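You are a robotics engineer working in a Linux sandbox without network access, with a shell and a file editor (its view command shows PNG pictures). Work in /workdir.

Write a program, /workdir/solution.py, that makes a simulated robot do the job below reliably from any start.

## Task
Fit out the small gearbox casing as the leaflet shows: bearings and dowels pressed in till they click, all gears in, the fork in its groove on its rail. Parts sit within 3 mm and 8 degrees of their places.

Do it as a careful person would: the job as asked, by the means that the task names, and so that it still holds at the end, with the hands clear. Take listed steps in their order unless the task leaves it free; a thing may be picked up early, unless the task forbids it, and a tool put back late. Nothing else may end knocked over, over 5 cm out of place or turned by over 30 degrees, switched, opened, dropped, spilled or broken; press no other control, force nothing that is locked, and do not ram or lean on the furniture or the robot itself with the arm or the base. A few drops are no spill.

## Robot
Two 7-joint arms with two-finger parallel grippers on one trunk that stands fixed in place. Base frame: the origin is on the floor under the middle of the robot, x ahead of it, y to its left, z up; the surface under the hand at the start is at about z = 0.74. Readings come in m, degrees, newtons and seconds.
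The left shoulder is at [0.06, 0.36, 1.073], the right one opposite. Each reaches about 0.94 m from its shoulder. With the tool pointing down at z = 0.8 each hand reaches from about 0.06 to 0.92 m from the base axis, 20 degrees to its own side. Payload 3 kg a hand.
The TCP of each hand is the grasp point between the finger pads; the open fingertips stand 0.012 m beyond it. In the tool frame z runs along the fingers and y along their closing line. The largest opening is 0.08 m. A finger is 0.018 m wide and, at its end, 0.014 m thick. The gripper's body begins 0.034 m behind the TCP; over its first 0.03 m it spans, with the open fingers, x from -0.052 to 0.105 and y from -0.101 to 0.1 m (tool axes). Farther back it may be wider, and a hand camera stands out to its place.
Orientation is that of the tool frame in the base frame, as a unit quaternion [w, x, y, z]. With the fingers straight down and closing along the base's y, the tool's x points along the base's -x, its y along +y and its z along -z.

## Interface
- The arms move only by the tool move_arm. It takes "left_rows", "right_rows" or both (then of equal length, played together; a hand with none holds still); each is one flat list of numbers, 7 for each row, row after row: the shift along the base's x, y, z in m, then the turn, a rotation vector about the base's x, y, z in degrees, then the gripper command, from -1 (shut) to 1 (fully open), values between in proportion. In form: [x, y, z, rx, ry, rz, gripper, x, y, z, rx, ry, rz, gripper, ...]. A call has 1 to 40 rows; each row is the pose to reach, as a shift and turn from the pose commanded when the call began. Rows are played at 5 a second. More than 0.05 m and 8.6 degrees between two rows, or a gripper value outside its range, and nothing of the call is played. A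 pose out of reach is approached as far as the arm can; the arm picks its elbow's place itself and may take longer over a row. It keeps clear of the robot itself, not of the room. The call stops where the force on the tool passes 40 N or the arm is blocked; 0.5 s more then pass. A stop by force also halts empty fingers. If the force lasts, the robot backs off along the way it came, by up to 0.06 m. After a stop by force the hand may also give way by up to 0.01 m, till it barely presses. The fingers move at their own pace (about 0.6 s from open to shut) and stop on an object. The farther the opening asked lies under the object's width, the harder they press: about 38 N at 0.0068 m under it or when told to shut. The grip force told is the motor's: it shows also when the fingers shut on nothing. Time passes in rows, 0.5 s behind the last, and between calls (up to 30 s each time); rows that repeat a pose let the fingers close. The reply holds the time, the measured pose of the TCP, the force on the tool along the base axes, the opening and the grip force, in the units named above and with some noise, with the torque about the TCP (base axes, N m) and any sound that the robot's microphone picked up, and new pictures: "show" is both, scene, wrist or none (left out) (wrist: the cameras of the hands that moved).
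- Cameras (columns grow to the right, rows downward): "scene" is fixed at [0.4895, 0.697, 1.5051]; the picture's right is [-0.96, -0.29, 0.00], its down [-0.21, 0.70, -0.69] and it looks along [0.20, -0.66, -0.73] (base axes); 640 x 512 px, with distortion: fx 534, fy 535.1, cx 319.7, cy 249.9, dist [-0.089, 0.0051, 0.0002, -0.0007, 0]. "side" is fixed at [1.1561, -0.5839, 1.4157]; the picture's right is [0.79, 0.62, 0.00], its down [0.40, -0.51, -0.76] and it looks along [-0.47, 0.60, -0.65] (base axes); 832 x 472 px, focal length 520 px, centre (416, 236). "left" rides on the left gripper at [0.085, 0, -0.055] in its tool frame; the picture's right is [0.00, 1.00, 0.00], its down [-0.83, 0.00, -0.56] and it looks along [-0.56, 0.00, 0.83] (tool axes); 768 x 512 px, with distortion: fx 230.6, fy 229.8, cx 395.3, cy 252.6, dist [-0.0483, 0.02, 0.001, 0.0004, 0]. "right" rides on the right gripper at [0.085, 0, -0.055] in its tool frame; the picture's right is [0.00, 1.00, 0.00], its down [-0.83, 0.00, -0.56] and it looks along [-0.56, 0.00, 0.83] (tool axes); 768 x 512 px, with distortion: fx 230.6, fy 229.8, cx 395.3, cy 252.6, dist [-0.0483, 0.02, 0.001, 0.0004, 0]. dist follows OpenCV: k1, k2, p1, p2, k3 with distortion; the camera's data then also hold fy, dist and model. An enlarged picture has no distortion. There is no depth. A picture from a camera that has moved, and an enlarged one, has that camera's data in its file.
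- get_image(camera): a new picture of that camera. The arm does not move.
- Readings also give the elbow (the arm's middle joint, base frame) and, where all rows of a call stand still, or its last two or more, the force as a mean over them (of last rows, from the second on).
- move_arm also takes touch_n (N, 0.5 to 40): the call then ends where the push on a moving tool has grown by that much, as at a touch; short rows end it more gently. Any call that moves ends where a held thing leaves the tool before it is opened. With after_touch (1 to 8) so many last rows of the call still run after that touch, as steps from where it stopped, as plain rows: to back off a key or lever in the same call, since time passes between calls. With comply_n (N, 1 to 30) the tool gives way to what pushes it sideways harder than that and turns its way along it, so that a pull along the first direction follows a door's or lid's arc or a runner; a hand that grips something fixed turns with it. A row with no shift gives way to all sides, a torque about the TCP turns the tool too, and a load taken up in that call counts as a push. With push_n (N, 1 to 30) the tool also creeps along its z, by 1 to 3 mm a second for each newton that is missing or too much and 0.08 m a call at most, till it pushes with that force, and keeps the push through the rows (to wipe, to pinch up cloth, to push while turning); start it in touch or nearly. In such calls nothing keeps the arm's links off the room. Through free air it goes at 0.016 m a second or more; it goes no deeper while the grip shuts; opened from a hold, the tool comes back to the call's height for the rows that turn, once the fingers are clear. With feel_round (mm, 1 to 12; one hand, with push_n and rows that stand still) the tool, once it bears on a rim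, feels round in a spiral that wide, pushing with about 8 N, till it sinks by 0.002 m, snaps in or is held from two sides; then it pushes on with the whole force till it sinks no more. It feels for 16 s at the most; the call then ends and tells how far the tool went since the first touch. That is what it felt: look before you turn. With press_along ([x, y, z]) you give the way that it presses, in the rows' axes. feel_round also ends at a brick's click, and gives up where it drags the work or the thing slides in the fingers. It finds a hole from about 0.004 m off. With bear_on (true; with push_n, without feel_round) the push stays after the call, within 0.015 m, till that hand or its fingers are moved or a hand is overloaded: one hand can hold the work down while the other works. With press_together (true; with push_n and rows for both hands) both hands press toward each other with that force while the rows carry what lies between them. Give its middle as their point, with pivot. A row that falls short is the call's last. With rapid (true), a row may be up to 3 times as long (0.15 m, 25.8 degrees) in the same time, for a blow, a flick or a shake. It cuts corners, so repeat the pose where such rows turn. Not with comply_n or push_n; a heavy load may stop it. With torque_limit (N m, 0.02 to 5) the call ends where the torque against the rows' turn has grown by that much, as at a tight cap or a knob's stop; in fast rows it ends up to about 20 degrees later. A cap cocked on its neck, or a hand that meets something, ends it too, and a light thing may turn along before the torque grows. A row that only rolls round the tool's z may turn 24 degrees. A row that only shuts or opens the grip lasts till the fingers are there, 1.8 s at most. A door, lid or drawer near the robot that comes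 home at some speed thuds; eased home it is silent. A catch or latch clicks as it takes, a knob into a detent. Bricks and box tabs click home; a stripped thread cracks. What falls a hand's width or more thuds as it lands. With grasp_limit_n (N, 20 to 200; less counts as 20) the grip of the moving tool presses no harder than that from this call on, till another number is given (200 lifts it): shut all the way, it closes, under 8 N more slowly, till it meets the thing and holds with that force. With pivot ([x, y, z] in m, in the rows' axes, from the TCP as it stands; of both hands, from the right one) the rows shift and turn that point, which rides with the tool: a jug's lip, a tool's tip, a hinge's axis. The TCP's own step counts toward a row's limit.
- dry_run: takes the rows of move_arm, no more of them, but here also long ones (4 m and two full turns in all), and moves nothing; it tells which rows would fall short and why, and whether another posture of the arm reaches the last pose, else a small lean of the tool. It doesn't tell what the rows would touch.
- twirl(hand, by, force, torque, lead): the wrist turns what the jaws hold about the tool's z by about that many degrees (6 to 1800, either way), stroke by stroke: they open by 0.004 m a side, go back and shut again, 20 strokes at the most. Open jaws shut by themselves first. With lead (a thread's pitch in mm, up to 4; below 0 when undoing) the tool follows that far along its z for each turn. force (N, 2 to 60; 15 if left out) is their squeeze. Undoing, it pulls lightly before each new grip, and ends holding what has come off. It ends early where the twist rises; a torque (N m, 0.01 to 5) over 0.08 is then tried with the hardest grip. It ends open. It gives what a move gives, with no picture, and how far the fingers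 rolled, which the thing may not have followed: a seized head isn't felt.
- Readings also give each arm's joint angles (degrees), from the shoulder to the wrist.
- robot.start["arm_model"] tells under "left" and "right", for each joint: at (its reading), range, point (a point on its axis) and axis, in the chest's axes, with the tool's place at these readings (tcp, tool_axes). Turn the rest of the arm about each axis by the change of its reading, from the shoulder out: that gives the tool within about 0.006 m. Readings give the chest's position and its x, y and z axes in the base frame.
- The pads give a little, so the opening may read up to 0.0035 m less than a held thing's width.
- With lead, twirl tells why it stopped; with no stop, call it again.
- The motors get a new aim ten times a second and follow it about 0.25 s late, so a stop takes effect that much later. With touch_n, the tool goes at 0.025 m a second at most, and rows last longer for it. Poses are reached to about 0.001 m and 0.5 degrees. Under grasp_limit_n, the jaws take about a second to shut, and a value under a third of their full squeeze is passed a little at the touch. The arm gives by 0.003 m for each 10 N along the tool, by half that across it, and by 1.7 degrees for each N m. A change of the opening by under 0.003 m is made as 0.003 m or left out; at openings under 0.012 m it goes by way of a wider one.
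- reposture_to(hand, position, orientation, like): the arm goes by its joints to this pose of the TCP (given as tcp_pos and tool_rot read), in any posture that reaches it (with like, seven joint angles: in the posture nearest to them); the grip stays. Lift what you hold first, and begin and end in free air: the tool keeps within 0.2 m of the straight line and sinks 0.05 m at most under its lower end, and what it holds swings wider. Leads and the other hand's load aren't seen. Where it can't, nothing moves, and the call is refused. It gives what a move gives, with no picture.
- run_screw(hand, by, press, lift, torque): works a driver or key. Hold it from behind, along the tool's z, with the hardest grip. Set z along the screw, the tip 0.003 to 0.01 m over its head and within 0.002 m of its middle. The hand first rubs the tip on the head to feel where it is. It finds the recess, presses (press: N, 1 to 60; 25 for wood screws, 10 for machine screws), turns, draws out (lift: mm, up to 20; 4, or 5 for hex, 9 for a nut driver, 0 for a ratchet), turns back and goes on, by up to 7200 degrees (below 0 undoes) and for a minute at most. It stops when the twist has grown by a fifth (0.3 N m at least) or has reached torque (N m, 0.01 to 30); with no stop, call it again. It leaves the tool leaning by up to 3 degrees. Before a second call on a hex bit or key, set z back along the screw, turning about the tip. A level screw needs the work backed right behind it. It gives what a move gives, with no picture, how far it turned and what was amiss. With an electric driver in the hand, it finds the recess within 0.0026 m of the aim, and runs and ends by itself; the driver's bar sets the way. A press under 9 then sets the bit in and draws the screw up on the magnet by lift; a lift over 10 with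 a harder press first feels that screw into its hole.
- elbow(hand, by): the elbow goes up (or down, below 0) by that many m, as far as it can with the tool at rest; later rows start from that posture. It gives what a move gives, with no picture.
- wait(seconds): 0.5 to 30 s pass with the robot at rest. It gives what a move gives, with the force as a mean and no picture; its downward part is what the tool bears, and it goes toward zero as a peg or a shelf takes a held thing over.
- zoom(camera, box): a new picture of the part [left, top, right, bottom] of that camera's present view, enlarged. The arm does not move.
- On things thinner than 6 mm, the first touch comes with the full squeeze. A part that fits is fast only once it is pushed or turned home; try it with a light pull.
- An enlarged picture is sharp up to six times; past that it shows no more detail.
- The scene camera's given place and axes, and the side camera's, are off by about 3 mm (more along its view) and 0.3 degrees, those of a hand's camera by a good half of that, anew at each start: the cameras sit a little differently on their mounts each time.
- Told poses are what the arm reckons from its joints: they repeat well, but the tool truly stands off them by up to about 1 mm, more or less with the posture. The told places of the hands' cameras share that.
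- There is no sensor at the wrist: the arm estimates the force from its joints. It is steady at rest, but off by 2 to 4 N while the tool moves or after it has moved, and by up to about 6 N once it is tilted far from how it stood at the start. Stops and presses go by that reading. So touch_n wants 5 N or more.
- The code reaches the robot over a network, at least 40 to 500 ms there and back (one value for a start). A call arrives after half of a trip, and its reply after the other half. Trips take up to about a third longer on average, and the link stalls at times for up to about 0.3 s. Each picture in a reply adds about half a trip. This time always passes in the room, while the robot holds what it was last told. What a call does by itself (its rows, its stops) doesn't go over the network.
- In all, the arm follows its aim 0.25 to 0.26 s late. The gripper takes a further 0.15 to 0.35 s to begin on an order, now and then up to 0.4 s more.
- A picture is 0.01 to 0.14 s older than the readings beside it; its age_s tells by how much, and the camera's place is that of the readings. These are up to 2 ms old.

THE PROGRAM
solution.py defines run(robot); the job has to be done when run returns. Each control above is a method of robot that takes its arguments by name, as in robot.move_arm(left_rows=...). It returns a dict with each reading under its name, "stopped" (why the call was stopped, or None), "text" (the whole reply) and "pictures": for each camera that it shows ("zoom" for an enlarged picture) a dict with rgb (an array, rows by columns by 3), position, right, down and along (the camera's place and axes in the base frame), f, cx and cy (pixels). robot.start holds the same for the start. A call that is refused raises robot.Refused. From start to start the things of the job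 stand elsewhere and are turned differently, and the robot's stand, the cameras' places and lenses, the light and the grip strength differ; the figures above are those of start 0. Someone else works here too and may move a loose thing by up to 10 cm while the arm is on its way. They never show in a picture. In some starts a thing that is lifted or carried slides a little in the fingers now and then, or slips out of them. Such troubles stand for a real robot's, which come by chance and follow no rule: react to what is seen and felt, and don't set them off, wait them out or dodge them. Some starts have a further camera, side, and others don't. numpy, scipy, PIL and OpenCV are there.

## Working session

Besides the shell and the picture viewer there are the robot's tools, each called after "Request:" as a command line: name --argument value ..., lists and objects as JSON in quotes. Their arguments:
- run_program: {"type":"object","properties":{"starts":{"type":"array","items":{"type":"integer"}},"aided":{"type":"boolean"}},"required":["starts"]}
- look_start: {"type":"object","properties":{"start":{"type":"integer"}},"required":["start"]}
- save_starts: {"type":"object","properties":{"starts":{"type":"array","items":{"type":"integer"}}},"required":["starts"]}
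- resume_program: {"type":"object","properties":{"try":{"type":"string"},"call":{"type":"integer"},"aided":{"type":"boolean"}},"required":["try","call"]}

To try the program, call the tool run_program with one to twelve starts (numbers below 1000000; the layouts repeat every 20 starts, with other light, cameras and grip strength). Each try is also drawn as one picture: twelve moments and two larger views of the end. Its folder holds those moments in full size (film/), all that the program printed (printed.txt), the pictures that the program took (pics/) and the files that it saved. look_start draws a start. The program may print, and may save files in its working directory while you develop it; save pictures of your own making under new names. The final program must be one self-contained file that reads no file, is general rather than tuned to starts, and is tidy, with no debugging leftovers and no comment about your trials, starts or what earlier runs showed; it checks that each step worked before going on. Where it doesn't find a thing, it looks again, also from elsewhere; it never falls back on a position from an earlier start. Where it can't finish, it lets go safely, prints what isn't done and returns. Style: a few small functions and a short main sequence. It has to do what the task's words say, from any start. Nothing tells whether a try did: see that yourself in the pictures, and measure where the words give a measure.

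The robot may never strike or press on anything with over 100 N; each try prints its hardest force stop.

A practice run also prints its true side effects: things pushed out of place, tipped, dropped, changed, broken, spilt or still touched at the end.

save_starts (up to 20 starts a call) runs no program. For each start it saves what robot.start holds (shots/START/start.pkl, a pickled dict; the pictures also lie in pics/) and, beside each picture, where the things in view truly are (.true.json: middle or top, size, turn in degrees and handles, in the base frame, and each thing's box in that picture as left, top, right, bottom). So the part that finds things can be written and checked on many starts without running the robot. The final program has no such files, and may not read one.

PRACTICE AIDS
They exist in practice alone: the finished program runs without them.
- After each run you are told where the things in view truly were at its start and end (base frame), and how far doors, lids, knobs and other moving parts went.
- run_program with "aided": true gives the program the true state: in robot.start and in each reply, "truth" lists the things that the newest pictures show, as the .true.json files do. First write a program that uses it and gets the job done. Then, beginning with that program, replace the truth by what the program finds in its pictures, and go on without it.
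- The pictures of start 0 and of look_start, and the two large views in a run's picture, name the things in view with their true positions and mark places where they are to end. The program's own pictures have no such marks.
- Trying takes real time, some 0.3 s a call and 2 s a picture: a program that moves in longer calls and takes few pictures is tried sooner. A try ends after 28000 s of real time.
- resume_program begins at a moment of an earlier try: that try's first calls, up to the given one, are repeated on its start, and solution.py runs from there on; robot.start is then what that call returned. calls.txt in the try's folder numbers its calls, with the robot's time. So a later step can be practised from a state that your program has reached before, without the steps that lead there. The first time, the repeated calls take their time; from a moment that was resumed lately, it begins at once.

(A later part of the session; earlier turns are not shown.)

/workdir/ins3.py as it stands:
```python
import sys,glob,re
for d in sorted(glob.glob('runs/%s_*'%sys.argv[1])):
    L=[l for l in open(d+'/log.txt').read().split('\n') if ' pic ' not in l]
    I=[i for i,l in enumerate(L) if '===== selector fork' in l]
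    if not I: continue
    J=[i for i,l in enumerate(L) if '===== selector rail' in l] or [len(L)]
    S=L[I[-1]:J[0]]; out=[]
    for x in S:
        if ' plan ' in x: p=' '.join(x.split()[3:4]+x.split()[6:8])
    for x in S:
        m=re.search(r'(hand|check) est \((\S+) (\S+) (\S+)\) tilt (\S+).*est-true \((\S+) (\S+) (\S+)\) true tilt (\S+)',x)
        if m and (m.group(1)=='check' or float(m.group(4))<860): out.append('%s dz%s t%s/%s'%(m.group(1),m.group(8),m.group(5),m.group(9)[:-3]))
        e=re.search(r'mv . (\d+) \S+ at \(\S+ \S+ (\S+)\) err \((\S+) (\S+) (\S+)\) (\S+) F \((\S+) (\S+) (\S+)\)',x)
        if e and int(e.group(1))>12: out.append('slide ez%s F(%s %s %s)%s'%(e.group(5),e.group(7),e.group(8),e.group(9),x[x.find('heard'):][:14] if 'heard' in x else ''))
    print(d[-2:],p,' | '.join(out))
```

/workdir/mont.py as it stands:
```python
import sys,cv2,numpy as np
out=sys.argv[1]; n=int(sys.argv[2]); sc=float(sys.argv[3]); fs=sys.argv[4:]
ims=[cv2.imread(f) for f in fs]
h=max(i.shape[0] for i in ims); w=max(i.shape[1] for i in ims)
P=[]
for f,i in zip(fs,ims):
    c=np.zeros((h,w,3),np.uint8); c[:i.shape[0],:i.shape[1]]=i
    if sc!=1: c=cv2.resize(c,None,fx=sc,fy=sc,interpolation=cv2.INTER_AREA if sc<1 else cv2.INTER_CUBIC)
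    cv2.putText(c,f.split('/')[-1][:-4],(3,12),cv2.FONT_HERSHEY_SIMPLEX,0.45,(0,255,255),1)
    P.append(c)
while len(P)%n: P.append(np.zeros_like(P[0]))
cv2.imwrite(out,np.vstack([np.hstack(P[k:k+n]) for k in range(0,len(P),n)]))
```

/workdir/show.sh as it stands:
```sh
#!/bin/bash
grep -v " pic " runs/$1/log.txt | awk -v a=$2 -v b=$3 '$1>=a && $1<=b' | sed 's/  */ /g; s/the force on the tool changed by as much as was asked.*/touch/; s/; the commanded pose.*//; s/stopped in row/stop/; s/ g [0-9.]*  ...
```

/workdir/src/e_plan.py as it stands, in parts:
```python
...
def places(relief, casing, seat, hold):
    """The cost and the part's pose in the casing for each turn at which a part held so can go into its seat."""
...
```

Request:
run_program --starts '[60,61,63,64,66,69,77,79,50,51,54,55]' --aided true

```text
start 60: the program ran to its end; ended at 681 s after 399 calls; force stops 0; side effects: none; picture: runs/020_start60/film.png
truly, at the start (base frame, m): ring magnet middle [0.613, -0.002, 0.757], turned -132.0 degrees; final drive wheel middle [0.685, 0.373, 0.772], turned 78.0 degrees; two-gear layshaft middle [0.74, 0.175, 0.791], turned -90.0 degrees; reverse gear middle [0.775, -0.17, 0.758], turned -90.0 degrees; grooved drive shaft middle [0.75, 0.265, 0.804], turned -90.0 degrees; bronze selector fork middle [0.717, -0.356, 0.751], turned 147.0 degrees; selector rail middle [0.63, 0.165, 0.797], turned -90.0 degrees; red-sealed bearing middle [0.599, -0.138, 0.758], turned -170.0 degrees; small sealed bearing middle [0.597, -0.081, 0.757], turned 162.0 degrees; small sealed bearing middle [0.655, -0.19, 0.757], turned -90.0 degrees; locating dowel middle [0.777, -0.377, 0.745], turned -57.0 degrees; locating dowel middle [0.63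, -0.348, 0.745], turned -17.0 degrees; casing parts board middle [0.69, 0.0, 0.756], turned -90.0 degrees; small gearbox casing middle [0.723, 0.001, 0.785], turned -90.0 degrees
truly, at the end (base frame, m): ring magnet middle [0.683, -0.017, 0.773], turned -133.0 degrees; final drive wheel middle [0.725, 0.057, 0.797], turned 63.0 degrees; two-gear layshaft middle [0.725, 0.005, 0.799], turned -91.0 degrees; reverse gear middle [0.759, -0.041, 0.807], turned 15.0 degrees; grooved drive shaft middle [0.725, -0.041, 0.812], turned -91.0 degrees; bronze selector fork middle [0.725, -0.063, 0.826], turned -91.0 degrees; selector rail middle [0.725, -0.083, 0.817], turned -85.0 degrees; red-sealed bearing middle [0.725, 0.057, 0.774], turned -140.0 degrees; small sealed bearing middle [0.725, 0.005, 0.775], turned 103.0 degrees; small sealed bearing middle [0.725, -0.041, 0.775], turned -45.0 degrees; locating dowel middle [0.787, 0.091, 0.797], turned -160.0 degrees; locating dowel middle [0.669, -0.099, 0.797], turned -162.0 degrees
selector rail: the selector rail is no longer where it was seen
All parts are fitted.
fitted 12 clock 681.4 cpu 109 calls 397

start 61: the program ran to its end; ended at 657 s after 400 calls; force stops 0; side effects: none; picture: runs/020_start61/film.png
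truly, at the start (base frame, m): ring magnet middle [0.442, -0.107, 0.757], turned 155.0 degrees; final drive wheel middle [0.518, 0.425, 0.772], turned 104.0 degrees; two-gear layshaft middle [0.433, 0.143, 0.789], turned -58.0 degrees; reverse gear middle [0.645, -0.129, 0.758], turned 71.0 degrees; grooved drive shaft middle [0.613, 0.389, 0.79], turned -135.0 degrees; bronze selector fork middle [0.576, -0.194, 0.763], turned -115.0 degrees; selector rail middle [0.48, 0.215, 0.797], turned -90.0 degrees; red-sealed bearing middle [0.56, -0.12, 0.758], turned -90.0 degrees; small sealed bearing middle [0.457, 0.053, 0.757], turned 140.0 degrees; small sealed bearing middle [0.455, -0.156, 0.757], turned 74.0 degrees; locating dowel middle [0.524, -0.188, 0.757], turned 60.0 degrees; locating dowel middle [0.601, -0.29, 0.745], turned 61.0 degrees; casing parts board middle [0.54, 0.05, 0.756], turned -90.0 degrees; small gearbox casing middle [0.573, 0.051, 0.785], turned -90.0 degrees
truly, at the end (base frame, m): ring magnet middle [0.533, 0.033, 0.773], turned 156.0 degrees; final drive wheel middle [0.575, 0.107, 0.797], turned 101.0 degrees; two-gear layshaft middle [0.576, 0.055, 0.799], turned -58.0 degrees; reverse gear middle [0.609, 0.009, 0.807], turned 176.0 degrees; grooved drive shaft middle [0.575, 0.009, 0.812], turned -134.0 degrees; bronze selector fork middle [0.575, -0.013, 0.826], turned -90.0 degrees; selector rail middle [0.575, -0.033, 0.817], turned -135.0 degrees; red-sealed bearing middle [0.575, 0.107, 0.774], turned 30.0 degrees; small sealed bearing middle [0.575, 0.055, 0.775], turned 109.0 degrees; small sealed bearing middle [0.575, 0.009, 0.775], turned 59.0 degrees; locating dowel middle [0.638, 0.141, 0.797], turned -32.0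 degrees; locating dowel middle [0.519, -0.048, 0.797], turned 82.0 degrees
All parts are fitted.
fitted 12 clock 656.7 cpu 78 calls 398

start 63: the program ran to its end; ended at 574 s after 345 calls; force stops 1, the hardest at 40 N; side effects: none; picture: runs/020_start63/film.png
truly, at the start (base frame, m): ring magnet middle [0.566, 0.124, 0.757], turned -66.0 degrees; final drive wheel middle [0.585, 0.305, 0.789], turned -90.0 degrees; two-gear layshaft middle [0.69, 0.225, 0.791], turned -90.0 degrees; reverse gear middle [0.722, -0.138, 0.758], turned 2.0 degrees; grooved drive shaft middle [0.645, 0.404, 0.79], turned 117.0 degrees; bronze selector fork middle [0.741, -0.243, 0.762], turned 170.0 degrees; selector rail middle [0.58, 0.215, 0.797], turned -90.0 degrees; red-sealed bearing middle [0.552, 0.023, 0.758], turned 176.0 degrees; small sealed bearing middle [0.549, -0.08, 0.757], turned -138.0 degrees; small sealed bearing middle [0.657, -0.119, 0.757], turned -52.0 degrees; locating dowel middle [0.627, -0.354, 0.745], turned 128.0 degrees; locating dowel middle [0.568, -0.298, 0.745], turned -69.0 degrees; casing parts board middle [0.64, 0.05, 0.756], turned -90.0 degrees; small gearbox casing middle [0.673, 0.051, 0.785], turned -90.0 degrees
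truly, at the end (base frame, m): ring magnet middle [0.633, 0.033, 0.773], turned -81.0 degrees; final drive wheel middle [0.675, 0.107, 0.797], turned -90.0 degrees; two-gear layshaft middle [0.676, 0.055, 0.799], turned -90.0 degrees; reverse gear middle [0.709, 0.009, 0.807], turned 107.0 degrees; grooved drive shaft middle [0.675, 0.009, 0.812], turned 119.0 degrees; bronze selector fork middle [0.675, -0.013, 0.826], turned -90.0 degrees; selector rail middle [0.675, -0.033, 0.817], turned -136.0 degrees; red-sealed bearing middle [0.675, 0.107, 0.774], turned 71.0 degrees; small sealed bearing middle [0.675, 0.009, 0.775], turned 177.0 degrees; small sealed bearing middle [0.675, 0.055, 0.775], turned -22.0 degrees; locating dowel middle [0.619, -0.049, 0.797], turned 15.0 degrees; locating dowel middle [0.738, 0.141, 0.797], turned -172.0 degrees
All parts are fitted.
fitted 12 clock 573.5 cpu 60 calls 342

start 64: the program ran to its end; ended at 663 s after 390 calls; force stops 0; side effects: none; picture: runs/020_start64/film.png
truly, at the start (base frame, m): ring magnet middle [0.46, 0.073, 0.757], turned -150.0 degrees; final drive wheel middle [0.486, 0.338, 0.789], turned -133.0 degrees; two-gear layshaft middle [0.59, 0.195, 0.791], turned -90.0 degrees; reverse gear middle [0.625, -0.15, 0.758], turned -90.0 degrees; grooved drive shaft middle [0.585, 0.537, 0.757], turned 5.0 degrees; bronze selector fork middle [0.56, -0.353, 0.751], turned 16.0 degrees; selector rail middle [0.48, 0.185, 0.797], turned -90.0 degrees; red-sealed bearing middle [0.445, -0.005, 0.758], turned -101.0 degrees; small sealed bearing middle [0.441, -0.117, 0.757], turned 107.0 degrees; small sealed bearing middle [0.496, -0.134, 0.757], turned 14.0 degrees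; locating dowel middle [0.498, -0.403, 0.745], turned -72.0 degrees; locating dowel middle [0.582, -0.271, 0.757], turned 12.0 degrees; casing parts board middle [0.54, 0.02, 0.756], turned -90.0 degrees; small gearbox casing middle [0.573, 0.021, 0.785], turned -90.0 degrees; gearbox leaflet middle [0.832, -0.094, 0.873], turned -96.0 degrees
truly, at the end (base frame, m): ring magnet middle [0.533, 0.003, 0.773], turned -135.0 degrees; final drive wheel middle [0.575, 0.077, 0.797], turned -127.0 degrees; two-gear layshaft middle [0.575, 0.025, 0.799], turned -90.0 degrees; reverse gear middle [0.609, -0.021, 0.807], turned 15.0 degrees; grooved drive shaft middle [0.575, -0.02, 0.811], turned -12.0 degrees; bronze selector fork middle [0.575, -0.043, 0.826], turned -90.0 degrees; selector rail middle [0.575, -0.063, 0.817], turned -135.0 degrees; red-sealed bearing middle [0.575, 0.077, 0.774], turned 153.0 degrees; small sealed bearing middle [0.575, 0.025, 0.775], turned 46.0 degrees; small sealed bearing middle [0.575, -0.021, 0.775], turned -31.0 degrees; locating dowel middle [0.519, -0.079, 0.798], turned 84.0 degrees; locating dowel middle [0.637, 0.111, 0.797], turned 82.0 degrees
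selector fork: the fork did not go into its groove
All parts are fitted.
fitted 12 clock 662.4 cpu 63 calls 387

start 66: the program ran to its end; ended at 532 s after 343 calls; force stops 1, the hardest at 40 N; side effects: none; picture: runs/020_start66/film.png
truly, at the start (base frame, m): ring magnet middle [0.495, -0.071, 0.757], turned -115.0 degrees; final drive wheel middle [0.501, 0.414, 0.772], turned 34.0 degrees; two-gear layshaft middle [0.481, 0.042, 0.789], turned -170.0 degrees; reverse gear middle [0.668, -0.107, 0.758], turned -147.0 degrees; grooved drive shaft middle [0.628, 0.404, 0.79], turned 91.0 degrees; bronze selector fork middle [0.582, -0.287, 0.751], turned 11.0 degrees; selector rail middle [0.53, 0.215, 0.797], turned -90.0 degrees; red-sealed bearing middle [0.61, -0.12, 0.758], turned -90.0 degrees; small sealed bearing middle [0.5, -0.14, 0.757], turned -90.0 degrees; small sealed bearing middle [0.555, -0.14, 0.757], turned -90.0 degrees; locating dowel middle [0.697, -0.337, 0.745], turned -13.0 degrees; locating dowel middle [0.649, -0.219, 0.757], turned -68.0 degrees; casing parts board middle [0.59, 0.05, 0.756], turned -90.0 degrees; small gearbox casing middle [0.623, 0.051, 0.785], turned -90.0 degrees; gearbox leaflet middle [0.909, 0.07, 0.873], turned -89.0 degrees
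truly, at the end (base frame, m): ring magnet middle [0.582, 0.034, 0.773], turned -85.0 degrees; final drive wheel middle [0.625, 0.107, 0.797], turned 34.0 degrees; two-gear layshaft middle [0.625, 0.055, 0.799], turned -171.0 degrees; reverse gear middle [0.659, 0.009, 0.807], turned -28.0 degrees; grooved drive shaft middle [0.625, 0.009, 0.812], turned 92.0 degrees; bronze selector fork middle [0.625, -0.013, 0.826], turned -90.0 degrees; selector rail middle [0.625, -0.033, 0.817], turned -134.0 degrees; red-sealed bearing middle [0.625, 0.107, 0.774], turned -45.0 degrees; small sealed bearing middle [0.625, 0.055, 0.775], turned -150.0 degrees; small sealed bearing middle [0.625, 0.009, 0.775], turned -135.0 degrees; locating dowel middle [0.569, -0.049, 0.797], turned -158.0 degrees; locating dowel middle [0.687, 0.141, 0.797], turned 91.0 degrees
All parts are fitted.
fitted 12 clock 532.0 cpu 52 calls 340

start 69: the program ran to its end; ended at 645 s after 386 calls; force stops 0; side effects: none; picture: runs/020_start69/film.png
truly, at the start (base frame, m): ring magnet middle [0.415, 0.006, 0.757], turned 88.0 degrees; final drive wheel middle [0.377, 0.405, 0.788], turned -30.0 degrees; two-gear layshaft middle [0.385, 0.145, 0.789], turned 103.0 degrees; reverse gear middle [0.593, -0.108, 0.758], turned -96.0 degrees; grooved drive shaft middle [0.519, 0.448, 0.79], turned -155.0 degrees; bronze selector fork middle [0.548, -0.236, 0.754], turned -103.0 degrees; selector rail middle [0.43, 0.265, 0.797], turned -90.0 degrees; red-sealed bearing middle [0.51, -0.07, 0.758], turned -90.0 degrees; small sealed bearing middle [0.408, -0.098, 0.757], turned 77.0 degrees; small sealed bearing middle [0.455, -0.09, 0.757], turned -90.0 degrees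; locating dowel middle [0.599, -0.17, 0.757], turned 162.0 degrees; locating dowel middle [0.456, -0.199, 0.757], turned 73.0 degrees; casing parts board middle [0.49, 0.1, 0.756], turned -90.0 degrees; small gearbox casing middle [0.523, 0.101, 0.785], turned -90.0 degrees; gearbox leaflet middle [0.804, 0.03, 0.873], turned -89.0 degrees
truly, at the end (base frame, m): ring magnet middle [0.482, 0.083, 0.773], turned 79.0 degrees; final drive wheel middle [0.525, 0.158, 0.797], turned -29.0 degrees; two-gear layshaft middle [0.525, 0.105, 0.799], turned 103.0 degrees; reverse gear middle [0.56, 0.059, 0.807], turned 10.0 degrees; grooved drive shaft middle [0.525, 0.059, 0.812], turned -154.0 degrees; bronze selector fork middle [0.525, 0.038, 0.826], turned -90.0 degrees; selector rail middle [0.525, 0.017, 0.817], turned -135.0 degrees; red-sealed bearing middle [0.525, 0.157, 0.774], turned 135.0 degrees; small sealed bearing middle [0.525, 0.105, 0.775], turned 17.0 degrees; small sealed bearing middle [0.525, 0.059, 0.775], turned -135.0 degrees; locating dowel middle [0.587, 0.191, 0.797], turned 168.0 degrees; locating dowel middle [0.469, 0.001, 0.797], turned 92.0 degrees; casing parts board middle [0.49, 0.1, 0.756], turned -90.0 degrees
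ring magnet: the ring magnet is no longer where it was seen
All parts are fitted.
fitted 12 clock 644.4 cpu 76 calls 384

start 77: the program ran to its end; ended at 1339 s after 585 calls; force stops 1, the hardest at 40 N; side effects: none; picture: runs/020_start77/film.png
truly, at the start (base frame, m): ring magnet middle [0.6, -0.075, 0.757], turned -90.0 degrees; final drive wheel middle [0.706, 0.361, 0.775], turned 121.0 degrees; two-gear layshaft middle [0.74, 0.175, 0.791], turned -90.0 degrees; reverse gear middle [0.779, -0.191, 0.758], turned -54.0 degrees; grooved drive shaft middle [0.75, 0.265, 0.804], turned -90.0 degrees; bronze selector fork middle [0.727, -0.334, 0.754], turned 176.0 degrees; selector rail middle [0.63, 0.165, 0.797], turned -90.0 degrees; red-sealed bearing middle [0.71, -0.17, 0.758], turned -90.0 degrees; small sealed bearing middle [0.602, -0.155, 0.757], turned 124.0 degrees; small sealed bearing middle [0.588, -0.004, 0.757], turned 105.0 degrees; locating dowel middle [0.8, -0.236, 0.757], turned -80.0 degrees; locating dowel middle [0.655, -0.27, 0.763], turned -90.0 degrees; small gearbox casing middle [0.723, 0.001, 0.785], turned -90.0 degrees; casing parts board middle [0.69, 0.0, 0.756], turned -90.0 degrees
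truly, at the end (base frame, m): ring magnet middle [0.683, -0.017, 0.773], turned -89.0 degrees; final drive wheel middle [0.725, 0.057, 0.797], turned 120.0 degrees; two-gear layshaft middle [0.725, 0.005, 0.799], turned -87.0 degrees; reverse gear middle [0.759, -0.04, 0.807], turned 66.0 degrees; grooved drive shaft middle [0.725, -0.04, 0.812], turned -90.0 degrees; bronze selector fork middle [0.725, -0.062, 0.826], turned -90.0 degrees; selector rail middle [0.725, -0.082, 0.817], turned -105.0 degrees; red-sealed bearing middle [0.725, 0.057, 0.774], turned -45.0 degrees; small sealed bearing middle [0.725, -0.041, 0.775], turned 153.0 degrees; small sealed bearing middle [0.725, 0.005, 0.775], turned 46.0 degrees; locating dowel middle [0.787, 0.091, 0.797], turned -157.0 degrees; locating dowel middle [0.668, -0.104, 0.802], turned 162.0 degrees
layshaft: the hand was stopped on its way
layshaft: the hand was stopped on its way
near dowel: there is no room to take the dowel
near dowel: there is no room to take the dowel
near dowel: there is no room to take the dowel
near dowel: the fingers missed the dowel
near dowel: the dowel is no longer where it was seen
near dowel: the dowel is no longer where it was seen
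near dowel: the fingers missed the dowel
near dowel: the dowel is no longer where it was seen
near dowel: no dowel was found
Not done: near dowel
fitted 11 clock 1338.9 cpu 168 calls 577

start 79: the program ran to its end; ended at 685 s after 372 calls; force stops 0; side effects: none; picture: runs/020_start79/film.png
truly, at the start (base frame, m): ring magnet middle [0.412, -0.097, 0.757], turned 46.0 degrees; final drive wheel middle [0.379, 0.263, 0.787], turned 59.0 degrees; two-gear layshaft middle [0.54, 0.125, 0.791], turned -90.0 degrees; reverse gear middle [0.575, -0.22, 0.758], turned -90.0 degrees; grooved drive shaft middle [0.496, 0.285, 0.79], turned -58.0 degrees; bronze selector fork middle [0.456, -0.403, 0.751], turned 35.0 degrees; selector rail middle [0.43, 0.115, 0.797], turned -90.0 degrees; red-sealed bearing middle [0.507, -0.235, 0.758], turned -19.0 degrees; small sealed bearing middle [0.393, -0.192, 0.757], turned -17.0 degrees; small sealed bearing middle [0.443, -0.248, 0.757], turned 52.0 degrees; locating dowel middle [0.602, -0.309, 0.757], turned 63.0 degrees; locating dowel middle [0.51, -0.33, 0.757], turned -111.0 degrees; casing parts board middle [0.49, -0.05, 0.756], turned -90.0 degrees; small gearbox casing middle [0.523, -0.049, 0.785], turned -90.0 degrees; gearbox leaflet middle [0.828, -0.108, 0.873], turned -100.0 degrees
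truly, at the end (base frame, m): ring magnet middle [0.483, -0.067, 0.773], turned 46.0 degrees; final drive wheel middle [0.525, 0.007, 0.797], turned 59.0 degrees; two-gear layshaft middle [0.525, -0.045, 0.799], turned -90.0 degrees; reverse gear middle [0.559, -0.091, 0.807], turned 15.0 degrees; grooved drive shaft middle [0.525, -0.091, 0.812], turned -57.0 degrees; bronze selector fork middle [0.525, -0.112, 0.826], turned -89.0 degrees; selector rail middle [0.525, -0.132, 0.817], turned -135.0 degrees; red-sealed bearing middle [0.525, 0.007, 0.774], turned 117.0 degrees; small sealed bearing middle [0.525, -0.045, 0.775], turned -79.0 degrees; small sealed bearing middle [0.525, -0.091, 0.775], turned 97.0 degrees; locating dowel middle [0.587, 0.041, 0.797], turned 21.0 degrees; locating dowel middle [0.469, -0.148, 0.797], turned 9.0 degrees
All parts are fitted.
fitted 12 clock 684.7 cpu 69 calls 367

start 50: the program ran to its end; ended at 530 s after 334 calls; force stops 1, the hardest at 40 N; side effects: none; picture: runs/020_start50/film.png
truly, at the start (base frame, m): ring magnet middle [0.446, -0.134, 0.757], turned 95.0 degrees; final drive wheel middle [0.502, 0.249, 0.772], turned -45.0 degrees; two-gear layshaft middle [0.59, 0.075, 0.791], turned -90.0 degrees; reverse gear middle [0.451, -0.202, 0.758], turned -36.0 degrees; grooved drive shaft middle [0.6, 0.165, 0.804], turned -90.0 degrees; bronze selector fork middle [0.601, -0.459, 0.751], turned 78.0 degrees; selector rail middle [0.48, 0.065, 0.797], turned -90.0 degrees; red-sealed bearing middle [0.573, -0.291, 0.758], turned -163.0 degrees; small sealed bearing middle [0.45, -0.29, 0.757], turned -90.0 degrees; small sealed bearing middle [0.501, -0.264, 0.757],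 turned 101.0 degrees; locating dowel middle [0.455, -0.463, 0.745], turned -177.0 degrees; locating dowel middle [0.544, -0.396, 0.757], turned -10.0 degrees; casing parts board middle [0.54, -0.1, 0.756], turned -90.0 degrees; small gearbox casing middle [0.573, -0.099, 0.785], turned -90.0 degrees
truly, at the end (base frame, m): ring magnet middle [0.532, -0.117, 0.773], turned 95.0 degrees; final drive wheel middle [0.575, -0.042, 0.797], turned -56.0 degrees; two-gear layshaft middle [0.575, -0.095, 0.799], turned -91.0 degrees; reverse gear middle [0.609, -0.14, 0.807], turned 69.0 degrees; grooved drive shaft middle [0.575, -0.14, 0.812], turned -89.0 degrees; bronze selector fork middle [0.575, -0.162, 0.826], turned -90.0 degrees; selector rail middle [0.575, -0.183, 0.817], turned -45.0 degrees; red-sealed bearing middle [0.575, -0.043, 0.774], turned -119.0 degrees; small sealed bearing middle [0.575, -0.141, 0.775], turned -86.0 degrees; small sealed bearing middle [0.575, -0.095, 0.775], turned 161.0 degrees; locating dowel middle [0.637, -0.008, 0.797], turned -158.0 degrees; locating dowel middle [0.52, -0.199, 0.797], turned -168.0 degrees
middle bearing: the small bearing is no longer where it was seen
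All parts are fitted.
fitted 12 clock 529.8 cpu 58 calls 331

start 51: the program ran to its end; ended at 666 s after 367 calls; force stops 0; side effects: none; picture: runs/020_start51/film.png
truly, at the start (base frame, m): ring magnet middle [0.542, 0.057, 0.757], turned 115.0 degrees; final drive wheel middle [0.519, 0.45, 0.773], turned -151.0 degrees; two-gear layshaft middle [0.69, 0.275, 0.791], turned -90.0 degrees; reverse gear middle [0.53, 0.172, 0.758], turned -26.0 degrees; grooved drive shaft middle [0.672, 0.446, 0.79], turned -12.0 degrees; bronze selector fork middle [0.679, -0.198, 0.763], turned -2.0 degrees; selector rail middle [0.58, 0.265, 0.797], turned -90.0 degrees; red-sealed bearing middle [0.665, -0.108, 0.758], turned 47.0 degrees; small sealed bearing middle [0.547, -0.071, 0.757], turned -150.0 degrees; small sealed bearing middle [0.734, -0.069, 0.757], turned 139.0 degrees; locating dowel middle [0.577, -0.133, 0.757], turned 37.0 degrees; locating dowel middle [0.723, -0.249, 0.745], turned -5.0 degrees; casing parts board middle [0.64, 0.1, 0.756], turned -90.0 degrees; small gearbox casing middle [0.673, 0.101, 0.785], turned -90.0 degrees
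truly, at the end (base frame, m): ring magnet middle [0.633, 0.083, 0.773], turned 114.0 degrees; final drive wheel middle [0.675, 0.157, 0.797], turned 164.0 degrees; two-gear layshaft middle [0.676, 0.105, 0.799], turned -90.0 degrees; reverse gear middle [0.709, 0.059, 0.807], turned -102.0 degrees; grooved drive shaft middle [0.675, 0.059, 0.812], turned -12.0 degrees; bronze selector fork middle [0.675, 0.037, 0.826], turned -90.0 degrees; selector rail middle [0.675, 0.017, 0.817], turned -136.0 degrees; red-sealed bearing middle [0.675, 0.157, 0.774], turned 122.0 degrees; small sealed bearing middle [0.675, 0.105, 0.775], turned -90.0 degrees; small sealed bearing middle [0.675, 0.059, 0.775], turned -176.0 degrees; locating dowel middle [0.737, 0.191, 0.797], turned -67.0 degrees; locating dowel middle [0.619, 0.001, 0.798], turned 53.0 degrees
All parts are fitted.
fitted 12 clock 666.0 cpu 69 calls 364

start 54: the program ran to its end; ended at 544 s after 322 calls; force stops 0; side effects: none; picture: runs/020_start54/film.png
truly, at the start (base frame, m): ring magnet middle [0.502, -0.011, 0.757], turned 127.0 degrees; final drive wheel middle [0.558, 0.306, 0.775], turned 27.0 degrees; two-gear layshaft middle [0.64, 0.125, 0.791], turned -90.0 degrees; reverse gear middle [0.696, -0.21, 0.758], turned 115.0 degrees; grooved drive shaft middle [0.721, 0.462, 0.757], turned 120.0 degrees; bronze selector fork middle [0.548, -0.407, 0.751], turned 50.0 degrees; selector rail middle [0.53, 0.115, 0.797], turned -90.0 degrees; red-sealed bearing middle [0.61, -0.22, 0.758], turned -90.0 degrees; small sealed bearing middle [0.5, -0.24, 0.757], turned -90.0 degrees; small sealed bearing middle [0.554, -0.215, 0.757], turned 105.0 degrees; locating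 dowel middle [0.702, -0.431, 0.745], turned -74.0 degrees; locating dowel middle [0.625, -0.341, 0.757], turned 145.0 degrees; casing parts board middle [0.59, -0.05, 0.756], turned -90.0 degrees; small gearbox casing middle [0.623, -0.049, 0.785], turned -90.0 degrees
truly, at the end (base frame, m): ring magnet middle [0.583, -0.067, 0.773], turned 128.0 degrees; final drive wheel middle [0.625, 0.008, 0.797], turned 27.0 degrees; two-gear layshaft middle [0.625, -0.045, 0.799], turned -90.0 degrees; reverse gear middle [0.659, -0.091, 0.807], turned -140.0 degrees; grooved drive shaft middle [0.625, -0.091, 0.812], turned 117.0 degrees; bronze selector fork middle [0.625, -0.113, 0.826], turned -90.0 degrees; selector rail middle [0.625, -0.133, 0.817], turned -132.0 degrees; red-sealed bearing middle [0.625, 0.007, 0.774], turned -106.0 degrees; small sealed bearing middle [0.625, -0.045, 0.775], turned -150.0 degrees; small sealed bearing middle [0.625, -0.091, 0.775], turned 60.0 degrees; locating dowel middle [0.569, -0.149, 0.797], turned -157.0 degrees; locating dowel middle [0.687, 0.041, 0.797], turned -140.0 degrees
red bearing: the red bearing is no longer where it was seen
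All parts are fitted.
fitted 12 clock 544.0 cpu 60 calls 320

start 55: the program ran to its end; ended at 607 s after 377 calls; force stops 0; side effects: none; picture: runs/020_start55/film.png
truly, at the start (base frame, m): ring magnet middle [0.531, -0.087, 0.757], turned -136.0 degrees; final drive wheel middle [0.529, 0.311, 0.772], turned -16.0 degrees; two-gear layshaft middle [0.69, 0.125, 0.791], turned -90.0 degrees; reverse gear middle [0.725, -0.22, 0.758], turned -90.0 degrees; grooved drive shaft middle [0.732, 0.491, 0.757], turned -34.0 degrees; bronze selector fork middle [0.711, -0.38, 0.758], turned 144.0 degrees; selector rail middle [0.58, 0.115, 0.797], turned -90.0 degrees; red-sealed bearing middle [0.66, -0.22, 0.758], turned -90.0 degrees; small sealed bearing middle [0.536, -0.172, 0.757], turned -54.0 degrees; small sealed bearing middle [0.533, 0.007, 0.757], turned 67.0 degrees; locating dowel middle [0.558, -0.281, 0.757], turned -130.0 degrees; locating dowel middle [0.591, -0.369, 0.757], turned 50.0 degrees; small gearbox casing middle [0.673, -0.049, 0.785], turned -90.0 degrees; casing parts board middle [0.64, -0.05, 0.756], turned -90.0 degrees
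truly, at the end (base frame, m): ring magnet middle [0.633, -0.066, 0.773], turned -136.0 degrees; final drive wheel middle [0.675, 0.008, 0.797], turned -30.0 degrees; two-gear layshaft middle [0.675, -0.044, 0.799], turned -89.0 degrees; reverse gear middle [0.709, -0.091, 0.807], turned -135.0 degrees; grooved drive shaft middle [0.675, -0.09, 0.811], turned -107.0 degrees; bronze selector fork middle [0.675, -0.113, 0.826], turned -90.0 degrees; selector rail middle [0.675, -0.133, 0.817], turned -45.0 degrees; red-sealed bearing middle [0.675, 0.007, 0.774], turned -45.0 degrees; small sealed bearing middle [0.675, -0.045, 0.775], turned 4.0 degrees; small sealed bearing middle [0.675, -0.09, 0.775], turned 113.0 degrees; locating dowel middle [0.619, -0.148, 0.797], turned 46.0 degrees; locating dowel middle [0.737, 0.041, 0.797], turned -167.0 degrees
All parts are fitted.
fitted 12 clock 606.7 cpu 65 calls 374
```

```bash
cd /workdir
grep -n "===== near dowel" runs/020_start77/log.txt | head -3; T=$(grep "===== near dowel" runs/020_start77/log.txt | head -1 | awk '{print $1}'); ./show.sh 020_start77 $T $((T+125)) 170 | grep -v "refit" | cut -c1-170 | head -50; grep -h "limit at 40" runs/020_*/log.txt | sed 's/  */ /g' | cut -c1-150
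```

```text
391:  628 ===== near dowel
432:  690 ===== near dowel
443:  722 ===== near dowel
 628 ===== near dowel
 636 seen dowel 0.72 (-75.2 -275.8 31.1) t4
 636 plan 1.2 r pick(y-0 t4) place(y165 t0) -> near dowel contact 14.5
 639 close wide 0.53
 639 close dowel 0.92 (-3.71 0.38 -3.70) 38.52
 639 part est (647.8 -269.4 768.5) tilt 39.39 low -2.98 est-true (-7.2 0.63 5.5) true tilt 0.00
 639 plan 1.8 r pick(y186 t19) place(y75 t20) -> near dowel contact 14.0
 650 mv r 6 touch_n at (643.4 -269.9 775.6) err (-0.27 0.14 -0.31) 0.00 F (1.50 -0.90 2.40) w 15.80 
 658 hold 0.78 shift (1.94 -0.02 5.4) rot (0.05 8.0 -0.47) w 8.80
 658 hand est (670.4 -96.1 857.3) tilt 7.89 low 94.08 est-true (0.40 3.91 13.3) true tilt 39.00
 665 mv r 8 touch_n at (667.6 -102.1 821.1) err (0.38 -0.48 2.24) 0.00 F (0.40 -3.50 1.10) w 8.60 stop 8 (right hand): touch
 666 mv r 2 touch_n at (667.6 -102.1 821.1) err (0.38 -0.48 2.24) 0.00 F (-0.70 -5.8 5.1) w 8.60 
 666 !! again: the dowel met something over its seat
 668 mv r 4 at (667.5 -102.0 834.3) err (-0.10 0.10 -1.80) 0.00 F (-0.10 -2.90 1.70) w 8.60 
 670 hold 0.71 shift (-0.15 0.00 -9.1) rot (-0.03 4.35 0.25) w 8.60
 670 hand est (667.8 -98.7 842.3) tilt 4.42 low 79.81 est-true (-0.23 2.31 5.3) true tilt 48.00
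 676 mv r 8 touch_n at (667.1 -102.9 827.9) err (-0.03 0.10 -0.03) 0.00 F (-0.20 -3.00 2.70) w 8.60 
 676 hold 0.66 shift (2.13 -0.11 -2.93) rot (-0.04 -12.3 -0.32) w 8.60
 676 hand est (668.8 -95.7 813.7) tilt 12.02 low 50.55 est-true (0.78 5.3 2.67) true tilt 53.00
 680 over est (668.5 -98.9 809.6) tilt 0.00 low 47.16
 682 mv r 6 touch_n at (667.5 -102.5 820.1) err (-0.07 0.61 3.62) 0.00 F (1.70 -1.90 2.00) w 8.60 stop 5 (right hand): touch
 684 mv r 3 touch_n at (667.7 -102.6 819.7) err (0.13 0.51 3.22) 0.00 F (-2.30 -1.00 8.6) w 8.60 
 687 mv r 10 push_n,press_along at (667.6 -102.8 818.3) err (-0.10 -0.20 -1.40) 0.00 F (-2.20 -1.00 8.3) w 8.60 
 687 depth (0.03 0.31 1.82)
 690 mv r 4 at (668.0 -104.4 857.8) err (0.40 -1.60 -2.50) 0.00 F (0.00 -1.60 0.20) w 15.70 
 690 check 0.54 (0.83 -0.11 1.12) 0.45
 690 check est (669.1 -99.0 801.7) tilt 0.45 low 39.33 est-true (1.12 5.0 -0.29) true tilt 46.00
 690 ===== near dowel
 695 seen 
 701 seen dowel 0.66 (-78.6 7.7 24.4) t38
 709 seen dowel 0.71 (-58.7 -105.0 64.5) t56
 719 seen dowel 0.85 (-56.4 -109.2 63.5) t46
 719 plan none
 719 !! there is no room to take the dowel
 722 ===== near dowel
 729 untwisted right (-17.7 -39.9 -0.70 162.6 -0.50 57.3 -17.8)
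 739 seen dowel 0.66 (-58.2 -109.0 63.2) t46
 744 seen 
 753 seen dowel 0.86 (-54.2 -107.0 65.0) t47
 128 mv r 10 push_n,press_along at (575.1 -93.7 792.3) err (0.50 0.20 -0.90) 0.00 F (0.20 3.60 0.70) w 10.00 g 0.20 q [15,33,12,120,-13,29,-24] heard:
 134 mv r 10 push_n,press_along at (674.7 56.6 791.4) err (0.80 0.10 -1.20) 0.00 F (0.00 -1.20 1.60) w 10.00 g 0.40 q [26,56,11,74,-12,51,-20] heard: 
 162 mv r 10 push_n,press_along at (626.7 10.6 791.8) err (0.60 0.40 -1.10) 0.00 F (-1.60 0.60 1.60) w 0.00 g 0.10 q [26,45,8,96,-8,40,68] heard: snap
 137 mv l 10 push_n,press_along at (725.5 6.6 789.9) err (-0.70 0.20 -3.10) 0.00 F (0.70 -1.70 0.60) w 30.10 g 27.90 q [8,63,30,69,-32,56,-18] stopped
```

```bash
cd /workdir && grep -h -B3 -A3 "limit at 40" runs/020_start63/log.txt runs/020_start77/log.txt | grep -v " pic " | sed 's/  */ /g; s/ q \[[^ ]*//' | cut -c1-330; cd runs/020_start77;  python ../../mont.py ../../m1.png 3 0.55 $(grep " pic " log.txt | awk '$1==636 || $1==639 || ($1==658 && $3~/hand/) || $1==690 || $1==719' | awk '{print $3".jpg"}')
```

```text
 128 check est (674.0 55.5 775.3) tilt 0.30 low 11.75 est-true (-1.04 0.50 -0.66) true tilt 0.00
 131 mv r 5 touch_n at (674.0 55.4 793.4) err (-0.43 0.42 -0.13) 0.00 F (0.90 0.80 0.30) w 0.00 g 33.30 
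 133 mv r 6 push_n,press_along at (673.9 56.5 792.6) err (-0.03 1.02 -0.83) 0.00 F (-8.7 -5.8 19.4) w 0.00 g 33.20 
 134 mv r 10 push_n,press_along at (674.7 56.6 791.4) err (0.80 0.10 -1.20) 0.00 F (0.00 -1.20 1.60) w 10.00 g 0.40 heard: snap | stopped in row 4 (right hand): the force on the tool passed its limit at 40 N (the readings are from after the stop); the commanded pose is now the me
 134 press 0.17 True
 136 ===== third bearing
 148 seen small bearing 0.96 (-124.5 -135.1 21.5) t2
--
 134 over est (726.3 6.1 784.7) tilt 0.00 low 19.86
 135 mv l 5 touch_n at (726.2 6.4 793.0) err (0.13 -0.14 3.75) 0.00 F (-2.70 0.60 6.0) w 30.10 g 27.90 
 137 mv l 10 push_n,press_along at (725.5 6.6 789.9) err (-0.70 0.20 -3.10) 0.00 F (0.70 -1.70 0.60) w 30.10 g 27.90 stopped in row 6 (left hand): the force on the tool passed its limit at 40 N (the readings are from after the stop); the commanded pose is now the mea
 137 depth (-0.57 0.06 0.65)
 141 check 1.29 (0.08 -0.02 0.74) 0.31
```

View /workdir/m1.png

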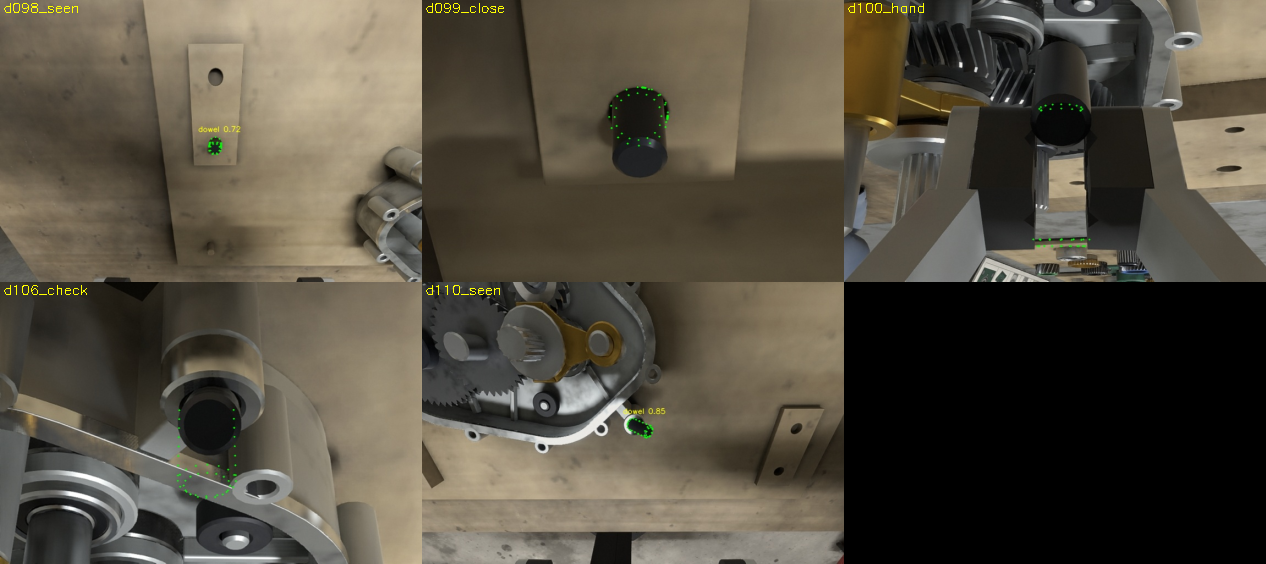

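```bash
cd /workdir
T=$(grep "===== selector fork" runs/020_start64/log.txt | head -1 | awk '{print $1}'); ./show.sh 020_start64 $((T+5)) $((T+75)) 150 | grep -v "refit\|plan" | awk 'NR<=26' | sed 's/touch_n at//; s/ w 1[0-9.]*//'; python ins3.py 020 | cut -c1-170
```

```text
 342 seen selector fork 1.10 (-10.9 -378.6 11.7) t16; dowel 1.18 (6.3 -297.2 17.1) t93; dowel 1.12 (-77.1 -428.4 5.3) t87
 350 close wide 0.39
 350 close selector fork 0.78 (-1.07 0.25 6.6) 17.92
 350 part est (559.1 -353.9 750.4) tilt 17.74 low -0.12 est-true (-0.89 -0.87 -0.60) true tilt 18.00
 359 mv r 6  (574.5 -349.5 766.0) err (0.47 -0.02 -0.50) 0.00 F (-1.30 1.10 3.30) w 26.70 
 366 hold 0.59 shift (0.20 -0.03 0.99) rot (0.01 -0.35 0.34)
 366 hand est (574.4 -70.4 878.8) tilt 0.00 low 105.66 est-true (4.38 1.64 0.76) true tilt 0.00
 372 mv r 8  (574.3 -91.2 851.8) err (0.44 -0.09 0.16) 0.00 F (-0.30 1.20 1.70) 
 372 hold 0.59 shift (-0.15 -0.01 0.18) rot (0.01 0.23 -0.03)
 372 hand est (574.8 -71.3 843.1) tilt 0.00 low 70.07 est-true (3.84 0.75 1.13) true tilt 0.00
 377 mv r 4  (574.5 -91.4 835.8) err (0.25 0.12 0.33) 0.00 F (-1.60 0.00 1.60) 
 380 mv r 18  (574.8 -82.4 835.5) err (0.29 -12.1 -0.27) 0.00 F (0.10 -2.60 0.40) stop 11 (right hand): touch
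 381 mv r 17  (575.1 -82.4 835.4) err (0.61 -19.1 -0.37) 0.00 F (0.50 -2.70 0.10) stop 4 (right hand): touch
 383 !! again: the fork did not go into its groove
 386 hold 0.58 shift (-0.02 -0.00 0.05) rot (-0.02 -0.24 0.54)
 386 hand est (573.8 -70.8 878.3) tilt 0.00 low 105.63 est-true (3.84 1.18 1.32) true tilt 0.00
 391 mv r 8  (574.5 -91.4 851.4) err (0.30 0.46 -0.11) 0.00 F (-1.20 1.20 1.80) 
 391 hold 0.58 shift (-0.04 -0.07 0.02) rot (-0.05 0.36 1.25)
 391 hand est (573.8 -71.0 842.4) tilt 0.00 low 69.49 est-true (3.78 1.02 1.41) true tilt 0.00
 397 mv r 4  (574.0 -91.4 834.8) err (0.47 0.25 -0.71) 0.00 F (0.60 -2.20 1.10) 
 400 mv r 18  (575.1 -82.1 835.4) err (1.13 -11.7 0.59) 0.00 F (-0.50 -2.60 -0.80) stop 12 (right hand): touch
 401 mv r 17  (575.2 -82.3 835.2) err (1.24 -18.9 0.39) 0.00 F (0.20 -2.40 -0.50) stop 4 (right hand): touch
 403 !! again: the fork did not go into its groove
 406 hold 0.55 shift (0.03 -0.18 -0.15) rot (-0.04 0.23 0.11)
 406 hand est (573.7 -71.2 877.2) tilt 0.00 low 104.23 est-true (3.69 1.76 0.18) true tilt 1.00
50 r place(y-75 t20) hand dz0.10 t0.00/1 | slide ez-0.22 F(1.30 0.90 -1.00) | check dz-0.75 t1.61/2
51 r place(y-75 t20) hand dz-0.22 t0.00/1 | slide ez-0.50 F(-0.90 2.60 0.30) | check dz-0.67 t1.62/2
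54 r place(y-75 t10) hand dz-0.13 t0.00/1 | slide ez0.06 F(-1.40 -0.60 -1.20) | check dz-0.94 t1.76/2
55 r place(y90 t30) hand dz-1.43 t3.13/0 | slide ez-0.06 F(1.40 -3.80 -0.30) | hand dz-0.98 t0.00/3 | slide ez-0.34 F(0.80 -2.90 -4.90) | check dz0.15 t2.25/2
60 r place(y-75 t10) hand dz-0.46 t0.00/1 | slide ez-0.58 F(-0.20 -1.00 -4.00) | check dz-0.33 t1.53/1
61 l place(y-90 t20) hand dz0.55 t0.00/1 | slide ez0.22 F(-0.80 0.00 -0.80) | check dz-0.39 t1.54/2
63 r place(y-75 t20) hand dz-1.22 t0.00/2 | slide ez-0.24 F(0.40 1.10 -0.80) | check dz-1.25 t0.86/1
64 r place(y-75 t10) hand dz-0.16 t0.00/1 | slide ez-0.21 F(0.30 -0.60 -1.20) | check dz-1.33 t2.09/2
66 r place(y-75 t20) hand dz-0.26 t0.00/0 | slide ez0.06 F(-0.90 0.30 -1.90) | check dz-1.03 t1.67/2
69 r place(y-60 t0) hand dz-0.78 t0.00/0 | slide ez-0.19 F(0.80 -1.50 0.30) | check dz-0.45 t1.76/2
77 r place(y-75 t10) hand dz-0.60 t0.00/1 | slide ez-0.14 F(0.80 -2.30 1.80) | check dz-0.41 t1.29/1
79 r place(y-75 t10) hand dz-0.37 t0.00/1 | slide ez0.28 F(0.50 -0.90 -1.20) | check dz-1.32 t2.01/2
```

```bash
cd /workdir && python mont.py m1.png 3 0.55 $(grep " pic " runs/020_start64/log.txt | awk '$1==350 || ($1==372 && $3~/hand/)' | awk '{print "runs/020_start64/"$3".jpg"}') $(grep " pic " runs/019_start56/log.txt | awk '$1>330 && $1<385 && $3~/hand/' | tail -1 | awk '{print "runs/019_start56/"$3".jpg"}'); grep " plan " runs/020_start64/log.txt | awk '$1>340 && $1<356'
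```

```text
  342 plan 2.1 r pick(y179 t4) place(y75 t20) -> selector fork contact 15.5
  350 plan 1.5 r pick(y30 t6) place(y-75 t20) -> selector fork contact 15.5
```

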